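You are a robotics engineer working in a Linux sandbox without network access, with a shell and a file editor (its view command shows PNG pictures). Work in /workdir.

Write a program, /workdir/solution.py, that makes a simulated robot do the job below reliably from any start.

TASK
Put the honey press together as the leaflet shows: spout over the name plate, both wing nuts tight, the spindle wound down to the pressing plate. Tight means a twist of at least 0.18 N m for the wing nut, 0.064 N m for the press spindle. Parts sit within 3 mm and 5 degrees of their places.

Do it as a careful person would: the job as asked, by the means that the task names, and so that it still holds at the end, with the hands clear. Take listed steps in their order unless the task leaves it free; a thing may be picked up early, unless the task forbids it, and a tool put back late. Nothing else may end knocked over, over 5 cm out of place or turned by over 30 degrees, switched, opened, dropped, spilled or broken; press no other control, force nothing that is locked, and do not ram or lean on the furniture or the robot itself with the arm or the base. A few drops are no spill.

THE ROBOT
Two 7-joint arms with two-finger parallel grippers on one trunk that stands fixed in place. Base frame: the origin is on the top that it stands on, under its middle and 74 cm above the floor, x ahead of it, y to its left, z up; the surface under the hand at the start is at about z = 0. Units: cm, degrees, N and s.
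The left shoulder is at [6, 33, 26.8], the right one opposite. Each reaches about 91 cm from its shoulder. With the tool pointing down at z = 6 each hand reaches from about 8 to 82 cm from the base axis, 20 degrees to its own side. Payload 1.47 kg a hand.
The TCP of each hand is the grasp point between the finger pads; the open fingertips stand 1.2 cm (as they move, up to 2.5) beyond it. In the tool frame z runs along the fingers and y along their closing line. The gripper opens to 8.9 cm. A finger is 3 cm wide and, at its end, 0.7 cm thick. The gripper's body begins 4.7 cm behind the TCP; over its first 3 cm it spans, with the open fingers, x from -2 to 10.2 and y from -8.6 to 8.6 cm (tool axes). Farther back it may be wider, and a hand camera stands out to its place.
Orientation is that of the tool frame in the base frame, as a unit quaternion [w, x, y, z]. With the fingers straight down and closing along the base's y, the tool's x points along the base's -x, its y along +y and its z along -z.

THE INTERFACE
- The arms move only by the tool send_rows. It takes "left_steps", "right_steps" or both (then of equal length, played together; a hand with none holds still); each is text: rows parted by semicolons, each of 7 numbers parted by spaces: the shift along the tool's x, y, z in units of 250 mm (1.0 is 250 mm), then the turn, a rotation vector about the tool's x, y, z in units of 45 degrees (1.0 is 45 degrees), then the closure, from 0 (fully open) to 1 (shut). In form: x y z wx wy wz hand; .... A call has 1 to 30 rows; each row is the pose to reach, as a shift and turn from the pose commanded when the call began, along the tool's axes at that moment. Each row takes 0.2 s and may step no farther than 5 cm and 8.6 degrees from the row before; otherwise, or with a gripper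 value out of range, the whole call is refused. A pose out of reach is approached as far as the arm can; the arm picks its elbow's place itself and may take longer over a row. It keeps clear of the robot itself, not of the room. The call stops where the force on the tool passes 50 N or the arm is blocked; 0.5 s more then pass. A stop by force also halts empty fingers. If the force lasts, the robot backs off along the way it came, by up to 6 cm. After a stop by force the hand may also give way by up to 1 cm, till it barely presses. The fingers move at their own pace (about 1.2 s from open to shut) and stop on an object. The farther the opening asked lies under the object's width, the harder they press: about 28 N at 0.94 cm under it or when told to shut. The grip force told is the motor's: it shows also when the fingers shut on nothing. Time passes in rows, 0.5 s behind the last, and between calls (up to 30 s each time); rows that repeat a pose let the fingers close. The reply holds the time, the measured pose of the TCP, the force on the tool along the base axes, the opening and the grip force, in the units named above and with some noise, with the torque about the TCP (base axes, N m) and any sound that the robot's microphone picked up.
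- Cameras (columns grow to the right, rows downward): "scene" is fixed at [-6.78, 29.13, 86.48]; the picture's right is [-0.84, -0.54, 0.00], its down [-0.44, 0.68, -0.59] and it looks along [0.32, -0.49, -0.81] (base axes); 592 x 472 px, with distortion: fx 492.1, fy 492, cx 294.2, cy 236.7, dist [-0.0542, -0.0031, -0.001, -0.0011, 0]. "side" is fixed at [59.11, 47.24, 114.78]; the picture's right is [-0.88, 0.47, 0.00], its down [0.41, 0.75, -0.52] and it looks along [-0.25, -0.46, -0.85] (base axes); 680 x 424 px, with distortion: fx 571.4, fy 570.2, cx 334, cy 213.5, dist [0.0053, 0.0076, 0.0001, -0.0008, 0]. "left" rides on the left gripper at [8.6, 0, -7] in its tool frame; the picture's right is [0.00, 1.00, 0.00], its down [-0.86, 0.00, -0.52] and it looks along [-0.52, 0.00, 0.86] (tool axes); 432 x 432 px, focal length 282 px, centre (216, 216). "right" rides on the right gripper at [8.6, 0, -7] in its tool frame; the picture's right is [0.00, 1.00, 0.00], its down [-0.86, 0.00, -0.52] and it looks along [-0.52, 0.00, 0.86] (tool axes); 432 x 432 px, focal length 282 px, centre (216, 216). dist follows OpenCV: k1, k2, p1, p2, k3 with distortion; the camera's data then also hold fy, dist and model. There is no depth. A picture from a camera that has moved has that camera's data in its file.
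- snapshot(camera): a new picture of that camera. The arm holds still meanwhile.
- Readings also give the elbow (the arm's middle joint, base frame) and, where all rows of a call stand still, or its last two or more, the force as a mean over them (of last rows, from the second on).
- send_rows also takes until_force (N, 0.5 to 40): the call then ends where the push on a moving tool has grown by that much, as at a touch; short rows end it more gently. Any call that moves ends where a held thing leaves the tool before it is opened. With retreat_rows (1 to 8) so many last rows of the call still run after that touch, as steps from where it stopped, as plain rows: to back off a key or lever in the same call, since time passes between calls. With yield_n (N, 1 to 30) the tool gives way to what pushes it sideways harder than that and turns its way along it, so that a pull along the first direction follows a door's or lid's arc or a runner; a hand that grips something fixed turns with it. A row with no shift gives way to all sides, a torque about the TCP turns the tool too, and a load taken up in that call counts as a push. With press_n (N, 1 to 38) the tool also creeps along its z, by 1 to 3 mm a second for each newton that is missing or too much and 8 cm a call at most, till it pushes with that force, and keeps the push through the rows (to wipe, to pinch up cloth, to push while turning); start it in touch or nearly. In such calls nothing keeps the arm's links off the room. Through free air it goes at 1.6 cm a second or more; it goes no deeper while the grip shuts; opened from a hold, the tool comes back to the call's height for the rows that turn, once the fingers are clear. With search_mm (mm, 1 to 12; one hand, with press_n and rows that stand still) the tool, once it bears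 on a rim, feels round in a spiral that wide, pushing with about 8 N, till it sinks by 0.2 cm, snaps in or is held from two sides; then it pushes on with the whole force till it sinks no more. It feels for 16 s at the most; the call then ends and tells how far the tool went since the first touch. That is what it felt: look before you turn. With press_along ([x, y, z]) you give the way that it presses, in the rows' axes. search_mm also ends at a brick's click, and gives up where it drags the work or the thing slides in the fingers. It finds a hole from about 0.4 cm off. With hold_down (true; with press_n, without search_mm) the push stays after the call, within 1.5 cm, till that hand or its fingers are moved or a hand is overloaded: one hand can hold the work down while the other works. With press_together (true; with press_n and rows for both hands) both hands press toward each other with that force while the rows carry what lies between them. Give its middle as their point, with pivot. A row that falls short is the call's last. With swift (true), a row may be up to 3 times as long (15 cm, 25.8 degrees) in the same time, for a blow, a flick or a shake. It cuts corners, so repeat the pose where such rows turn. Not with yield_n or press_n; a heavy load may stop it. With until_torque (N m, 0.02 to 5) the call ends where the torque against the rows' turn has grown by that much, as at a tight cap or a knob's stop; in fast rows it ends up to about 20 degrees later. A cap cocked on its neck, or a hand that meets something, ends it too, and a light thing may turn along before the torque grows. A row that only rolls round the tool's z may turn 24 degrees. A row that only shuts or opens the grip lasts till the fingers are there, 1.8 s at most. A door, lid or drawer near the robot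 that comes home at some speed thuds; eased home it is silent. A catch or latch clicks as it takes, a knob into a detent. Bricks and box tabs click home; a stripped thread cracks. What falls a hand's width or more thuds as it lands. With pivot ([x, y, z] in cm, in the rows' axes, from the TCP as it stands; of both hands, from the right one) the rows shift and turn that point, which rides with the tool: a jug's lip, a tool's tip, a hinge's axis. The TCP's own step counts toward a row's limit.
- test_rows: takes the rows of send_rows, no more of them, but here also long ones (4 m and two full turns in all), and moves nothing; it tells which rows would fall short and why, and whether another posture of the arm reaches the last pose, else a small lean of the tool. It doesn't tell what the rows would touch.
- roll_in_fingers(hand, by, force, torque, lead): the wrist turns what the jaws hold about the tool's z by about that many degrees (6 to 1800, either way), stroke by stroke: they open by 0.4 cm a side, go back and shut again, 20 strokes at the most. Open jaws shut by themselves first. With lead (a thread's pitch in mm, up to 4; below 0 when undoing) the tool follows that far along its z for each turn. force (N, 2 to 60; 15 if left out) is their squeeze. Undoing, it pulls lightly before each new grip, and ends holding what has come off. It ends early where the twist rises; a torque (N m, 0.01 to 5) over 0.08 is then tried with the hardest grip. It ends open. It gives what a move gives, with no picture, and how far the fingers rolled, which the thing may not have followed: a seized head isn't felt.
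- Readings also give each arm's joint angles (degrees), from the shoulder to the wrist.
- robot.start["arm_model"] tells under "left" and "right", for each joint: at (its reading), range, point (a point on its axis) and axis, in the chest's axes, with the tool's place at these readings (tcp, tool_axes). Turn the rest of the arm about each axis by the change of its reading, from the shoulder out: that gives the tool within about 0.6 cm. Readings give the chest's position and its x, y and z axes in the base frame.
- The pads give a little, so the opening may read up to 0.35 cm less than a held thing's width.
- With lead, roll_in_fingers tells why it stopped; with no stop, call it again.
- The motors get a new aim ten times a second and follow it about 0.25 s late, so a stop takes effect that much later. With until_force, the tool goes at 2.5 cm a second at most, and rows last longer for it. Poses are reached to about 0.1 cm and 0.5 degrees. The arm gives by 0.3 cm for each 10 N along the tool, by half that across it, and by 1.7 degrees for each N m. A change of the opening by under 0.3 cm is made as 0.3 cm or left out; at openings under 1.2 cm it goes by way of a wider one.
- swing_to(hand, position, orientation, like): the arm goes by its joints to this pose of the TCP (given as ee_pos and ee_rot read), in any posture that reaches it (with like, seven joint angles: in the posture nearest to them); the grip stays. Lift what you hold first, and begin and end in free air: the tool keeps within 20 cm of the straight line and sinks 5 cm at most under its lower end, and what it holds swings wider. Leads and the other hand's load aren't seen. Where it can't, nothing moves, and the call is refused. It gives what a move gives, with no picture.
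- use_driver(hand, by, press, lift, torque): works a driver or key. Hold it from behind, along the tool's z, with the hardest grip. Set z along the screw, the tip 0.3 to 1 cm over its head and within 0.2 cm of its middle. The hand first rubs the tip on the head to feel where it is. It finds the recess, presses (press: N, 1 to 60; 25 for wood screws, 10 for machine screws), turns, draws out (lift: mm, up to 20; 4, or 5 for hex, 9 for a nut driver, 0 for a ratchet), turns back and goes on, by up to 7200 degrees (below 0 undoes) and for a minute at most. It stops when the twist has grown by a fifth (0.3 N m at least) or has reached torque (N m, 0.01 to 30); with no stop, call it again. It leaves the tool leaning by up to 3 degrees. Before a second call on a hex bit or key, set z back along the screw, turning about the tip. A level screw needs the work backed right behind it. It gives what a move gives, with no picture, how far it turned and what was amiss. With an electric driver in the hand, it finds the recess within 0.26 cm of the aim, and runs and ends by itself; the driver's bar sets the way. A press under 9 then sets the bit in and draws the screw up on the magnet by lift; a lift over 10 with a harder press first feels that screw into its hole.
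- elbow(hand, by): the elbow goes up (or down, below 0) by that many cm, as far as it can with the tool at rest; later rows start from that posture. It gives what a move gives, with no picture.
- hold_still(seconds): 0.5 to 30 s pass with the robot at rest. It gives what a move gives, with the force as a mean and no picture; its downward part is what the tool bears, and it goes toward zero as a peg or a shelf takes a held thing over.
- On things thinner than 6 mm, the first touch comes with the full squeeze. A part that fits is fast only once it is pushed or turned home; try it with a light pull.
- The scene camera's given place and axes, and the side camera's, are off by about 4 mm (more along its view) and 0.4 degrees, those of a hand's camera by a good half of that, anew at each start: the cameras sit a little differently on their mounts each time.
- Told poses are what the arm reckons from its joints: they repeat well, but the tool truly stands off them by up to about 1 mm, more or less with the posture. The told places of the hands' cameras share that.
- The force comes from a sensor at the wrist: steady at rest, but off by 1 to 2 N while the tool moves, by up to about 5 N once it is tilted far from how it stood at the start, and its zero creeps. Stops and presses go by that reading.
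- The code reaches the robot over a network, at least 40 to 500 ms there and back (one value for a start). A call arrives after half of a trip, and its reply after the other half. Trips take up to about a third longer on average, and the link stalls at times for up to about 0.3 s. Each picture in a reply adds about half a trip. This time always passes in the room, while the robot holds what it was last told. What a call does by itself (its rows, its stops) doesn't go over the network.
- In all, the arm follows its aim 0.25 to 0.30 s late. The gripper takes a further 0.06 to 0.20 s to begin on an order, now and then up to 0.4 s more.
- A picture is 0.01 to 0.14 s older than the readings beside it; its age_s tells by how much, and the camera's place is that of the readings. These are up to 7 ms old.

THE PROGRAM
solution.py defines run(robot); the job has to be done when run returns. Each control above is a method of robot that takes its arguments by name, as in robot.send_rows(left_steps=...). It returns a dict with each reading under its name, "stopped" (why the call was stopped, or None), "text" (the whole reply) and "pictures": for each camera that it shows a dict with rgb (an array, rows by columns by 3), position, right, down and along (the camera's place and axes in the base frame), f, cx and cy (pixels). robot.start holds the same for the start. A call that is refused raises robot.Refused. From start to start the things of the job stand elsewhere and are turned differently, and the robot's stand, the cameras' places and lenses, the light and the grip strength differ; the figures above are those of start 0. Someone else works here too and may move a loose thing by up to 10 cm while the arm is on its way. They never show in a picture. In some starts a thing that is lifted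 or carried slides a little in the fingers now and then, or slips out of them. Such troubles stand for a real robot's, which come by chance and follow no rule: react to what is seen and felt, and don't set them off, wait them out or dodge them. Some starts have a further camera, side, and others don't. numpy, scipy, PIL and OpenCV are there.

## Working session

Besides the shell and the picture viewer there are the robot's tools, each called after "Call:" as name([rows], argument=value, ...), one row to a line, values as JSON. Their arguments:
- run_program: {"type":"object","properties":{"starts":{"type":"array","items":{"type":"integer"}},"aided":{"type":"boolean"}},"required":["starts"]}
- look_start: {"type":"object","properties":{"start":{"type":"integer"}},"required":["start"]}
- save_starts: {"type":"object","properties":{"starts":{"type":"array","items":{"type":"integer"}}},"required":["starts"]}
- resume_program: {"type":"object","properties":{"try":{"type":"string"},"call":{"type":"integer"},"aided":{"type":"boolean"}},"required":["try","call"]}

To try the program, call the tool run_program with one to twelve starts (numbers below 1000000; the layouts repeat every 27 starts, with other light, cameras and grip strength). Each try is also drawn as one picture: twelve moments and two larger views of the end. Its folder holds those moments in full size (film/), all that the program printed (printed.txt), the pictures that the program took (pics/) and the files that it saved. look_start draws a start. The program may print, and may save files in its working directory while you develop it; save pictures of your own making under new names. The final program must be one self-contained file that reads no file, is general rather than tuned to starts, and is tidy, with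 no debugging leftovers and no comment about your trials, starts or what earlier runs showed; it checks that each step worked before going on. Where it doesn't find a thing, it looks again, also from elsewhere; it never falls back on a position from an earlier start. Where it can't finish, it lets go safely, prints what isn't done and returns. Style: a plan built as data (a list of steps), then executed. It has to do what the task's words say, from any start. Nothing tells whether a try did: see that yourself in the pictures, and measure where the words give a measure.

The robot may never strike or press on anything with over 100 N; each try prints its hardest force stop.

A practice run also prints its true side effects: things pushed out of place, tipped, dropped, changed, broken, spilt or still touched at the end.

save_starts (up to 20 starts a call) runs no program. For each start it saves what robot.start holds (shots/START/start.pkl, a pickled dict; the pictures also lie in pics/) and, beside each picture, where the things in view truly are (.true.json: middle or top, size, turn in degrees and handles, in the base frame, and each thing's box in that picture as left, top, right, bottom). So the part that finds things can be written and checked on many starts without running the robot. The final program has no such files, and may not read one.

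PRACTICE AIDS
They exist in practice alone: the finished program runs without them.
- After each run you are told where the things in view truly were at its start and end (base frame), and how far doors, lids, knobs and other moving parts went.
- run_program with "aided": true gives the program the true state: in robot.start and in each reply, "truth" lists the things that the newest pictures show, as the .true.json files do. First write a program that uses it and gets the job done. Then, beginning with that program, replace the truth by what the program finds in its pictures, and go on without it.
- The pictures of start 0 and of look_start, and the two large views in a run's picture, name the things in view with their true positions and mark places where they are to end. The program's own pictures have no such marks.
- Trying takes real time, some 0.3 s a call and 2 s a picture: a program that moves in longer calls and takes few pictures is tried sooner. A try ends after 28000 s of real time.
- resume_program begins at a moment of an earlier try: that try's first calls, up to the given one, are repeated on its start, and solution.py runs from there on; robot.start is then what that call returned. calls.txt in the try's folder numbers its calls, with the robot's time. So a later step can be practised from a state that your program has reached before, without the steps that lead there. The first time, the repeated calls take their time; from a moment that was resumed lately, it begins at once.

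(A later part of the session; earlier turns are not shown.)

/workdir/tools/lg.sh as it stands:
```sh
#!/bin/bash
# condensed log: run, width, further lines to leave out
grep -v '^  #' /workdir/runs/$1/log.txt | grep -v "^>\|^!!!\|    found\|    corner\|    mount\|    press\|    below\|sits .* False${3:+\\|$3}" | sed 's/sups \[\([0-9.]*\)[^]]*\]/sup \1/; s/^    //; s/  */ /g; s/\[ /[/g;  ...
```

Call:
run_program(starts=[351,353,354,355,359,360,362,365], aided=true)

```text
start 351: the program ran to its end; ended at 780 s after 461 calls; force stops 0; side effects: none; picture: runs/042_start351/film.png
truly, at the start (base frame, cm): drip pan middle [20.1, 10.4, 1.5], turned 114.0 degrees; comb basket middle [26.6, -36.8, 4.0], turned 175.0 degrees; pressing plate middle [38.5, -33.1, 2.4], turned -133.0 degrees; cross bar middle [44.2, 7.6, 1.2], turned 81.0 degrees; wing nut middle [36.3, 8.3, 0.9], turned -5.0 degrees; wing nut middle [38.0, -23.3, 0.9], turned -21.0 degrees; press spindle middle [18.7, -15.6, 1.7], turned 1.0 degrees; honey press frame middle [33.0, -10.5, 8.0], turned -90.0 degrees; honey press leaflet middle [61.2, -9.3, 13.3], turned -89.0 degrees; spindle rest middle [46.2, -13.5, 2.0], turned -90.0 degrees
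truly, at the end (base frame, cm): drip pan middle [20.1, 10.4, 1.5], turned 114.0 degrees; comb basket middle [26.6, -36.8, 4.0], turned 175.0 degrees; pressing plate middle [43.2, -30.1, 2.4], turned -136.0 degrees; cross bar middle [44.2, 7.6, 1.2], turned 81.0 degrees; wing nut middle [33.0, -2.7, 16.9], turned 74.0 degrees; wing nut middle [33.0, -18.3, 16.9], turned -137.0 degrees; press spindle middle [18.7, -15.6, 1.7], turned 1.0 degrees; honey press frame middle [33.0, -10.5, 8.0], turned -90.0 degrees; spindle rest middle [46.2, -13.5, 2.0], turned -90.0 degrees; honey press leaflet middle [61.2, -9.3, 13.3], turned -89.0 degrees; feed lid middle [41.5, 39.0, 5.0], turned 90.0 degrees
The honey press is assembled.
calls 461 cpu 72

start 353: the program ran to its end; ended at 1107 s after 678 calls; force stops 0; side effects: none; picture: runs/042_start353/film.png
truly, at the start (base frame, cm): drip pan middle [19.6, 10.3, 1.5], turned 168.0 degrees; comb basket middle [14.4, -20.7, 4.0], turned 2.0 degrees; pressing plate middle [28.7, -32.6, 2.4], turned 28.0 degrees; cross bar middle [37.0, 13.9, 1.2], turned 85.0 degrees; wing nut middle [46.3, -31.4, 0.9], turned -131.0 degrees; wing nut middle [38.5, -29.0, 0.9], turned 145.0 degrees; press spindle middle [46.1, -5.5, 2.0], turned -145.0 degrees; honey press leaflet middle [61.9, -10.5, 13.3], turned -90.0 degrees; spindle rest middle [46.2, -13.5, 2.0], turned -90.0 degrees; honey press frame middle [33.0, -10.5, 8.0], turned -90.0 degrees
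truly, at the end (base frame, cm): drip pan middle [19.6, 10.3, 1.5], turned 168.0 degrees; comb basket middle [14.4, -20.7, 4.0], turned 2.0 degrees; pressing plate middle [28.7, -32.6, 2.4], turned 28.0 degrees; cross bar middle [37.0, 13.9, 1.2], turned 85.0 degrees; wing nut middle [33.0, -18.3, 16.9], turned 43.0 degrees; wing nut middle [15.8, -18.2, 6.3], turned 148.0 degrees; press spindle middle [46.1, -5.5, 2.0], turned -145.0 degrees; feed lid middle [41.5, 39.0, 5.0], turned 90.0 degrees
start nut 1: something is in the way of the right hand
start nut 1: the right arm was stopped in row 10 (right hand): the held thing left the tool
start nut 2: the left arm fell short
start nut 2: the nut is not in sight
start nut 2: the nut is not in sight
start nut 2: the nut is not in sight
start nut 2: the nut is not in sight
The honey press is assembled.
calls 678 cpu 169

start 354: the program ran to its end; ended at 973 s after 536 calls; force stops 0; side effects: none; picture: runs/042_start354/film.png
truly, at the start (base frame, cm): drip pan middle [15.7, 8.6, 1.5], turned 112.0 degrees; comb basket middle [15.4, -20.8, 4.0], turned -151.0 degrees; pressing plate middle [46.6, -38.2, 2.4], turned 160.0 degrees; cross bar middle [46.0, 7.2, 1.2], turned -82.0 degrees; wing nut middle [37.9, -28.9, 0.9], turned 147.0 degrees; wing nut middle [35.1, -40.8, 0.9], turned 107.0 degrees; press spindle middle [44.8, -12.9, 5.4], turned 89.0 degrees; honey press leaflet middle [61.9, -10.5, 13.3], turned -90.0 degrees; spindle rest middle [44.8, -12.9, 2.0], turned -91.0 degrees; honey press frame middle [33.0, -10.5, 8.0], turned -90.0 degrees
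truly, at the end (base frame, cm): drip pan middle [15.7, 8.6, 1.5], turned 112.0 degrees; comb basket middle [15.4, -20.8, 4.0], turned -151.0 degrees; pressing plate middle [46.6, -38.2, 2.4], turned 160.0 degrees; cross bar middle [46.0, 7.2, 1.2], turned -82.0 degrees; wing nut middle [33.0, -18.3, 16.9], turned -73.0 degrees; wing nut middle [33.0, -2.7, 16.9], turned -92.0 degrees; press spindle middle [44.8, -12.9, 5.4], turned 89.0 degrees; honey press frame middle [33.0, -10.5, 8.0], turned -90.0 degrees; spindle rest middle [44.8, -12.9, 2.0], turned -91.0 degrees; honey press leaflet middle [61.9, -10.5, 13.3], turned -90.0 degrees; feed lid middle [41.5, 39.0, 5.0], turned 90.0 degrees
tip: the nut is no longer where it was
tip: the nut is no longer where it was
The honey press is assembled.
calls 536 cpu 200

start 355: the program ran to its end; ended at 1000 s after 547 calls; force stops 0; side effects: none; picture: runs/042_start355/film.png
truly, at the start (base frame, cm): drip pan middle [24.6, 16.6, 1.5], turned -138.0 degrees; comb basket middle [28.7, -29.9, 4.0], turned -37.0 degrees; pressing plate middle [41.3, -36.4, 2.4], turned 161.0 degrees; cross bar middle [45.3, 11.9, 1.2], turned 81.0 degrees; wing nut middle [19.2, -11.2, 0.9], turned 67.0 degrees; wing nut middle [44.9, -27.6, 0.9], turned -41.0 degrees; press spindle middle [49.9, -9.6, 1.6], turned 4.0 degrees; honey press leaflet middle [61.9, -10.5, 13.3], turned -90.0 degrees; spindle rest middle [44.8, -14.6, 2.0], turned -89.0 degrees; honey press frame middle [33.0, -10.5, 8.0], turned -90.0 degrees
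truly, at the end (base frame, cm): drip pan middle [24.6, 16.6, 1.5], turned -138.0 degrees; comb basket middle [28.7, -29.9, 4.0], turned -37.0 degrees; pressing plate middle [41.3, -36.4, 2.4], turned 161.0 degrees; cross bar middle [45.3, 11.9, 1.2], turned 81.0 degrees; wing nut middle [33.0, -2.7, 16.9], turned -168.0 degrees; wing nut middle [33.0, -18.3, 16.9], turned 45.0 degrees; press spindle middle [49.9, -9.6, 1.6], turned 4.0 degrees; honey press frame middle [33.0, -10.5, 8.0], turned -90.0 degrees; spindle rest middle [44.8, -14.6, 2.0], turned -89.0 degrees; honey press leaflet middle [61.9, -10.5, 13.3], turned -90.0 degrees; feed lid middle [41.5, 39.0, 5.0], turned 90.0 degrees
The honey press is assembled.
calls 547 cpu 91

start 359: the program ran to its end; ended at 1109 s after 644 calls; force stops 0; side effects: none; picture: runs/042_start359/film.png
truly, at the start (base frame, cm): drip pan middle [33.1, 16.3, 1.5], turned 69.0 degrees; comb basket middle [38.4, -33.1, 4.0], turned 75.0 degrees; pressing plate middle [16.6, -8.8, 2.4], turned -125.0 degrees; cross bar middle [20.1, 4.1, 1.2], turned 175.0 degrees; wing nut middle [45.6, 2.4, 0.9], turned 177.0 degrees; wing nut middle [24.5, -33.4, 0.9], turned 35.0 degrees; press spindle middle [45.0, -20.3, 2.1], turned -97.0 degrees; honey press frame middle [33.0, -10.5, 8.0], turned -90.0 degrees; spindle rest middle [45.0, -12.9, 2.0], turned -94.0 degrees; honey press leaflet middle [61.4, -10.2, 13.3], turned -91.0 degrees; feed lid middle [41.5, 39.0, 5.0], turned 90.0 degrees; cone strainer middle [27.0, 39.5, 4.0], turned -90.0 degrees
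truly, at the end (base frame, cm): drip pan middle [33.1, 16.3, 1.5], turned 69.0 degrees; comb basket middle [38.4, -33.1, 4.0], turned 75.0 degrees; pressing plate middle [16.6, -8.8, 2.4], turned -125.0 degrees; cross bar middle [20.1, 4.1, 1.2], turned 175.0 degrees; wing nut middle [33.0, -2.7, 16.9], turned -76.0 degrees; wing nut middle [33.0, -18.3, 16.9], turned -15.0 degrees; press spindle middle [45.0, -20.3, 2.1], turned -97.0 degrees; honey press frame middle [33.0, -10.5, 8.0], turned -90.0 degrees; spindle rest middle [45.0, -12.9, 2.0], turned -94.0 degrees; honey press leaflet middle [61.4, -10.2, 13.3], turned -91.0 degrees
start nut 2: the nut is no longer where it was
start nut 2: the fingers did not close on the nut
start nut 2: the fingers did not close on the nut
The honey press is assembled.
calls 644 cpu 157

start 360: the program ran to its end; ended at 1240 s after 644 calls; force stops 0; side effects: none; picture: runs/042_start360/film.png
truly, at the start (base frame, cm): drip pan middle [18.7, 5.2, 1.5], turned -112.0 degrees; comb basket middle [24.6, -34.5, 4.0], turned 127.0 degrees; pressing plate middle [42.8, -41.2, 2.4], turned -128.0 degrees; cross bar middle [44.4, 11.3, 1.2], turned -98.0 degrees; wing nut middle [45.9, -32.2, 0.9], turned 157.0 degrees; wing nut middle [21.7, -17.3, 0.9], turned 116.0 degrees; press spindle middle [48.0, -15.9, 2.0], turned 13.0 degrees; honey press leaflet middle [61.9, -15.5, 13.3], turned -90.0 degrees; spindle rest middle [46.2, -18.5, 2.0], turned -90.0 degrees; honey press frame middle [33.0, -15.5, 8.0], turned -90.0 degrees
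truly, at the end (base frame, cm): drip pan middle [18.7, 5.2, 1.5], turned -112.0 degrees; comb basket middle [24.6, -34.5, 4.0], turned 127.0 degrees; pressing plate middle [42.8, -41.2, 2.4], turned -128.0 degrees; cross bar middle [44.4, 11.3, 1.2], turned -98.0 degrees; wing nut middle [33.0, -23.3, 16.9], turned 77.0 degrees; wing nut middle [33.0, -7.7, 16.9], turned 106.0 degrees; press spindle middle [48.0, -15.9, 2.0], turned 13.0 degrees; honey press frame middle [33.0, -15.5, 8.0], turned -90.0 degrees; spindle rest middle [46.2, -18.5, 2.0], turned -90.0 degrees; honey press leaflet middle [61.9, -15.5, 13.3], turned -90.0 degrees; feed lid middle [41.5, 34.0, 5.0], turned 90.0 degrees
tip: the right arm was stopped in row 1 (right hand): the held thing left the tool
start nut 2: the right arm was stopped in row 5 (right hand): the held thing left the tool
The honey press is assembled.
calls 644 cpu 122

start 362: the program ran to its end; ended at 1096 s after 668 calls; force stops 0; side effects: none; picture: runs/042_start362/film.png
truly, at the start (base frame, cm): drip pan middle [24.8, 11.0, 1.5], turned -85.0 degrees; comb basket middle [18.7, -23.0, 4.0], turned 168.0 degrees; pressing plate middle [44.8, -27.6, 2.4], turned -81.0 degrees; cross bar middle [43.3, 11.7, 1.2], turned -92.0 degrees; wing nut middle [20.8, -5.2, 0.9], turned -67.0 degrees; wing nut middle [33.1, -39.5, 0.9], turned -116.0 degrees; press spindle middle [45.5, -11.3, 5.4], turned 92.0 degrees; honey press leaflet middle [61.1, -9.2, 13.3], turned -90.0 degrees; spindle rest middle [45.5, -11.3, 2.0], turned -88.0 degrees; honey press frame middle [33.0, -10.5, 8.0], turned -90.0 degrees; feed lid middle [41.5, 39.0, 5.0], turned 90.0 degrees; cone strainer middle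 [27.0, 39.5, 4.0], turned -90.0 degrees
truly, at the end (base frame, cm): drip pan middle [24.8, 11.0, 1.5], turned -85.0 degrees; comb basket middle [18.7, -23.0, 4.0], turned 168.0 degrees; pressing plate middle [44.8, -27.6, 2.4], turned -81.0 degrees; cross bar middle [43.3, 11.7, 1.2], turned -92.0 degrees; wing nut middle [33.0, -2.7, 16.9], turned -165.0 degrees; wing nut middle [33.0, -18.3, 16.9], turned -101.0 degrees; press spindle middle [45.5, -11.3, 5.4], turned 92.0 degrees; honey press frame middle [33.0, -10.5, 8.0], turned -90.0 degrees; spindle rest middle [45.5, -11.3, 2.0], turned -88.0 degrees; honey press leaflet middle [61.1, -9.2, 13.3], turned -90.0 degrees; feed lid middle [41.5, 39.0, 5.0], turned 90.0 degrees
tip: the right arm was stopped in row 12 (right hand): the held thing left the tool
tip: the right arm was stopped in row 11 (right hand): the held thing left the tool
tip: the nut is no longer where it was
start nut 1: the right arm was stopped in row 10 (right hand): the held thing left the tool
The honey press is assembled.
calls 668 cpu 154

start 365: the program ran to its end; ended at 958 s after 508 calls; force stops 0; side effects: none; picture: runs/042_start365/film.png
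truly, at the start (base frame, cm): drip pan middle [22.7, 5.3, 1.5], turned 31.0 degrees; comb basket middle [12.6, -19.2, 4.0], turned -40.0 degrees; pressing plate middle [35.8, -47.9, 2.4], turned 18.0 degrees; cross bar middle [39.8, -2.1, 1.2], turned -97.0 degrees; wing nut middle [41.6, -18.6, 0.9], turned -77.0 degrees; wing nut middle [40.6, -38.2, 0.9], turned -46.0 degrees; press spindle middle [42.3, -26.6, 5.4], turned 93.0 degrees; honey press leaflet middle [56.9, -25.5, 13.3], turned -90.0 degrees; spindle rest middle [42.3, -26.6, 2.0], turned -87.0 degrees; feed lid middle [36.5, 24.0, 5.0], turned 90.0 degrees; honey press frame middle [28.0, -25.5, 8.0], turned -90.0 degrees; juicer auger middle [40.5, 37.0, 4.1], turned -90.0 degrees
truly, at the end (base frame, cm): drip pan middle [22.7, 5.3, 1.5], turned 31.0 degrees; comb basket middle [12.6, -19.2, 4.0], turned -40.0 degrees; pressing plate middle [35.8, -47.9, 2.4], turned 18.0 degrees; cross bar middle [39.8, -2.1, 1.2], turned -97.0 degrees; wing nut middle [28.0, -17.7, 16.9], turned -15.0 degrees; wing nut middle [28.0, -33.3, 16.9], turned -45.0 degrees; press spindle middle [42.3, -26.6, 5.4], turned 93.0 degrees; honey press frame middle [28.0, -25.5, 8.0], turned -90.0 degrees; spindle rest middle [42.3, -26.6, 2.0], turned -87.0 degrees; honey press leaflet middle [56.9, -25.5, 13.3], turned -90.0 degrees; juicer auger middle [40.5, 37.0, 4.1], turned -90.0 degrees; juicer leaflet middle [56.9, 49.5, 13.3], turned -90.0 degrees
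start nut 2: the nut is no longer where it was
The honey press is assembled.
calls 508 cpu 83
```

```bash
cd /workdir && ls && wc -l src/*
```

```text
bak
dev
pics
runs
shots
solution.py
src
start0
tmp
tools
   215 src/10_geom.py
    64 src/20_parts.py
   318 src/30_kin.py
   163 src/40_vision.py
   130 src/45_find.py
   129 src/50_arm.py
   168 src/60_hands.py
   165 src/65_move.py
   247 src/70_scout.py
   541 src/80_job.py
    52 src/90_plan.py
  2192 total
```

```bash
cd /workdir && tools/lg.sh 042_start353 170 | tail -120
```

```text
inspected nut 1 [37.88 -29.85 0.91] h145.2 l90.1 r1 sup 0.61 n163 err[0.01 0.05 0.01] dh0.2
errand nut 1 604 spot right tilt 0 w1.2 q [-4. -29. 8. 141. 4. 67. 37.] lift 2 to [38.13 -29.48 1.44] h145.2 l127.0 r0
TOSS nut 1 True
refit nut 1 [37.86 -29.81 0.91] h145.3 l90.1 r1 sup 0.69 n46 d[0.03 -0. 0.03 0. 0.12 0.] err[-0.01 0.09 0.01] dh0.3
refit nut 1 [37.85 -29.89 0.89] h145.4 l90.0 r1 sup 0.65 n71 d[-0.03 -0.02 -0.07 -0.01 0.04 -0.07] err[-0.02 0.01 -0.01] dh0.4
inspected nut 1 [38.19 -29.52 1.42] h144.9 l124.9 r0 sup 0.59 n163 err[0.01 0.02 -0.01] dh-0.1
inspected nut 2 [47.13 -32.17 0.95] h-130.5 l91.2 r0 sup 0.60 n141 err[0. -0.04 0.05] dh0.5
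errand nut 2 606 spot right tilt 0 w1.2 q [0. -12. 1. 128. 0. 64. -48.] lift 2 to [46.47 -32.1 1.44] h-160.5 l127.0 r0
TOSS nut 2 True
refit nut 2 [47.14 -32.18 0.94] h-131.1 l91.2 r0 sup 0.69 n56 d[0. -0. -0.02 0.01 -0.59 -0.] err[0.01 -0.06 0.04] dh-0.1
refit nut 2 [47.13 -32.18 0.95] h-130.9 l91.2 r0 sup 0.63 n74 d[0. 0.01 0.01 -0.06 0.2 0.01] err[0. -0.05 0.05] dh0.1
inspected nut 2 [46.42 -32.07 1.41] h-160.5 l125.0 r1 sup 0.59 n166 err[-0.09 -0.03 -0.03] dh-0.5
inspected nut 1 [38.21 -29.53 1.44] h145.2 l125.0 r1 sup 0.58 n170 err[0.03 0.01 0.01] dh0.2
errand nut 1 104 spot right tilt 30 w2.2 q [-90. -44. 78. 114. 26. 105. -37.] lift 2 to [38.23 -29.49 0.89] h145.2 l88.0 r0
refit nut 1 [38.21 -29.51 1.49] h144.8 l125.0 r1 sup 0.62 n105 d[0.01 0.05 -0.01 -0.01 -0.34 0.25] err[0.03 0.03 0.06] dh-0.2
inspected nut 1 [38.57 -29.58 0.86] h145.7 l90.0 r18 sup 0.62 n164 err[-0.02 0.03 -0.04] dh-0.3
errand nut 1 3 spot none
errand nut 1 3 spot none
errand nut 1 3 spot right tilt 11 w4.0 q [-71. -43. 59. 130. 38. 89. -85.] lift 2 to [38.39 -29. 0.89] h115.7 l90.0 r18
errand nut 1 3 spot none
errand nut 1 3 spot right tilt 11 w4.0 q [-72. -43. 60. 130. 38. 89. -85.] lift 2 to [48.65 -41.44 0.89] h-154.3 l90.0 r18
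errand nut 1 3 spot none
errand nut 1 3 spot right tilt 15 w4.0 q [-20. -15. 25. 128. 5. 81. -55.] lift 12 to [15.17 -17.53 0.89] h175.7 l90.0 r18
errand nut 1 3 spot left tilt 11 w4.0 q [97. -2. -30. 117. 9. 70. 150.] lift 2 to [24.23 10.2 0.44] h175.7 l30.0
refit nut 1 [38.56 -29.55 0.86] h146.1 l89.9 r18 sup 0.63 n56 d[0.02 -0. 0.02 0.07 0.34 -0.] err[-0.03 0.06 -0.04] dh0.1
refit nut 1 [38.52 -29.57 0.9] h146.5 l89.8 r18 sup 0.65 n94 d[0.03 0.03 -0.03 0.04 0.36 0.02] err[-0.06 0.05 0.] dh0.5
inspected nut 1 [14.53 -18.96 0.76] h155.4 l0.3 sup 0.41 n133 err[-1.27 -0.76 -4.44] dh6.4
errand nut 1 16 seat right tilt 30 w4.0 q [11. -46. 40. 144. 14. 102. 149.]
refit nut 1 [14.43 -19.27 0.76] h155.3 l0.3 sup 0.52 n64 d[-0.04 0.33 -0. -0.02 -0. -0.13] err[-1.37 -1.07 -4.44] dh6.3
!! mount: something is in the way of the right hand
inspected nut 1 [46.43 -32.07 1.45] h-160.5 l125.1 r-0 sup 0.62 n162 err[-0.08 -0.02 0.02] dh-0.5
errand nut 1 138 spot right tilt 0 w2.1 q [-89. -56. 67. 123. 50. 88. 93.] lift 2 to [43.82 -31.75 1.05] h-130.5 l98.0 r0
refit nut 1 [46.46 -32.03 1.45] h-160.3 l125.1 r-0 sup 0.64 n55 d[-0.04 0.01 0.02 0. 0.14 -0.16] err[-0.05 0.02 0.02] dh-0.3
refit nut 1 [46.41 -32.13 1.56] h-160.6 l125.1 r-1 sup 0.62 n102 d[0.07 0.05 -0.13 -0.06 -0.51 -0.06] err[-0.1 -0.08 0.13] dh-0.6
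inspected nut 1 [43.49 -30.85 0.9] h-97.9 l90.0 r19 sup 0.65 n147 err[0. 0.02 0.] dh1.1
errand nut 1 3 spot right tilt 11 w4.0 q [-70. -55. 62. 132. 36. 80. 160.] lift 2 to [42.37 -36.22 0.44] h-7.9 l30.0
refit nut 1 [43.48 -30.86 0.9] h-98.4 l90.1 r19 sup 0.60 n55 d[0.01 -0.01 0.01 -0.03 -0.39 -0.] err[-0. 0.01 -0.] dh0.6
refit nut 1 [43.47 -30.9 0.93] h-98.6 l90.1 r19 sup 0.67 n91 d[0.04 0.02 0.01 -0.06 -0.25 0.01] err[-0.01 -0.02 0.03] dh0.4
inspected nut 1 [42.39 -36.13 0.06] h172.5 l0.3 sup 0.58 n170 err[-0.01 0.07 0.06] dh0.5
errand nut 1 16 seat right tilt 0 w1.8 q [-79. -47. 59. 134. 40. 79. -32.]
refit nut 1 [42.39 -36.08 0.06] h171.9 l0.3 sup 0.66 n65 d[0.01 -0.05 -0. -0. -0.01 -0.61] err[-0.01 0.12 0.06] dh-0.1
refit nut 1 [42.39 -36.14 0.08] h172.1 l0.3 sup 0.60 n100 d[-0.01 0.05 0.02 -0.03 -0.03 0.17] err[-0.01 0.06 0.08] dh0.1
in hand nut 1 [42.48 -36.18 20.47] h171.7 l0.7 sup 0.62 n111 d [0.08 0.03 0.04 0.36 0.02 0.39] err[0.08 0.02 0.07] dh-0.3
!! mount: the right arm was stopped in row 10 (right hand): the held thing left the tool
inspected nut 1 [36.88 -25.72 0.07] h70.8 l0.4 sup 0.61 n170 err[-0.02 -0.02 0.07] dh-0.2
errand nut 1 16 seat right tilt 0 w1.8 q [-52. -53. 51. 141. 38. 81. -93.]
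refit nut 1 [36.91 -25.7 0.06] h70.5 l0.4 sup 0.65 n66 d[0.03 -0.02 -0. 0.01 0.01 -0.34] err[0.01 0. 0.06] dh-0.5
refit nut 1 [36.88 -25.72 0.08] h70.4 l0.5 sup 0.62 n99 d[-0.03 0.02 0.02 0.01 0.02 -0.02] err[-0.02 -0.02 0.08] dh-0.6
in hand nut 1 [36.79 -25.65 20.32] h70.4 l0.2 sup 0.61 n110 d [-0.03 -0. 0.1 0.32 0.34 -0.06] err[-0.01 0.05 0.02] dh-0.6
in hand nut 1 [33.01 -18.25 20.46] h90.2 l0.2 sup 0.65 n112 d [-0.03 -0. 0.1 0.25 0.48 -0.24] err[0.01 0.05 0.06] dh0.2
in hand nut 1 [33.02 -18.2 16.49] h90.0 l0.2 sup 0.66 n110 d [-0.03 -0. 0.1 0.35 0.45 -0.04] err[0.02 0.1 0.09] dh0.0
inspected nut 1 [32.96 -18.28 15.76] h42.8 l0.4 sup 0.66 n155 err[-0.04 0.02 -0.04] dh-0.2
sits nut 1 True
!! mount: the left arm fell short
!! mount: the nut is not in sight
!! mount: the nut is not in sight
!! mount: the nut is not in sight
!! mount: the nut is not in sight
```

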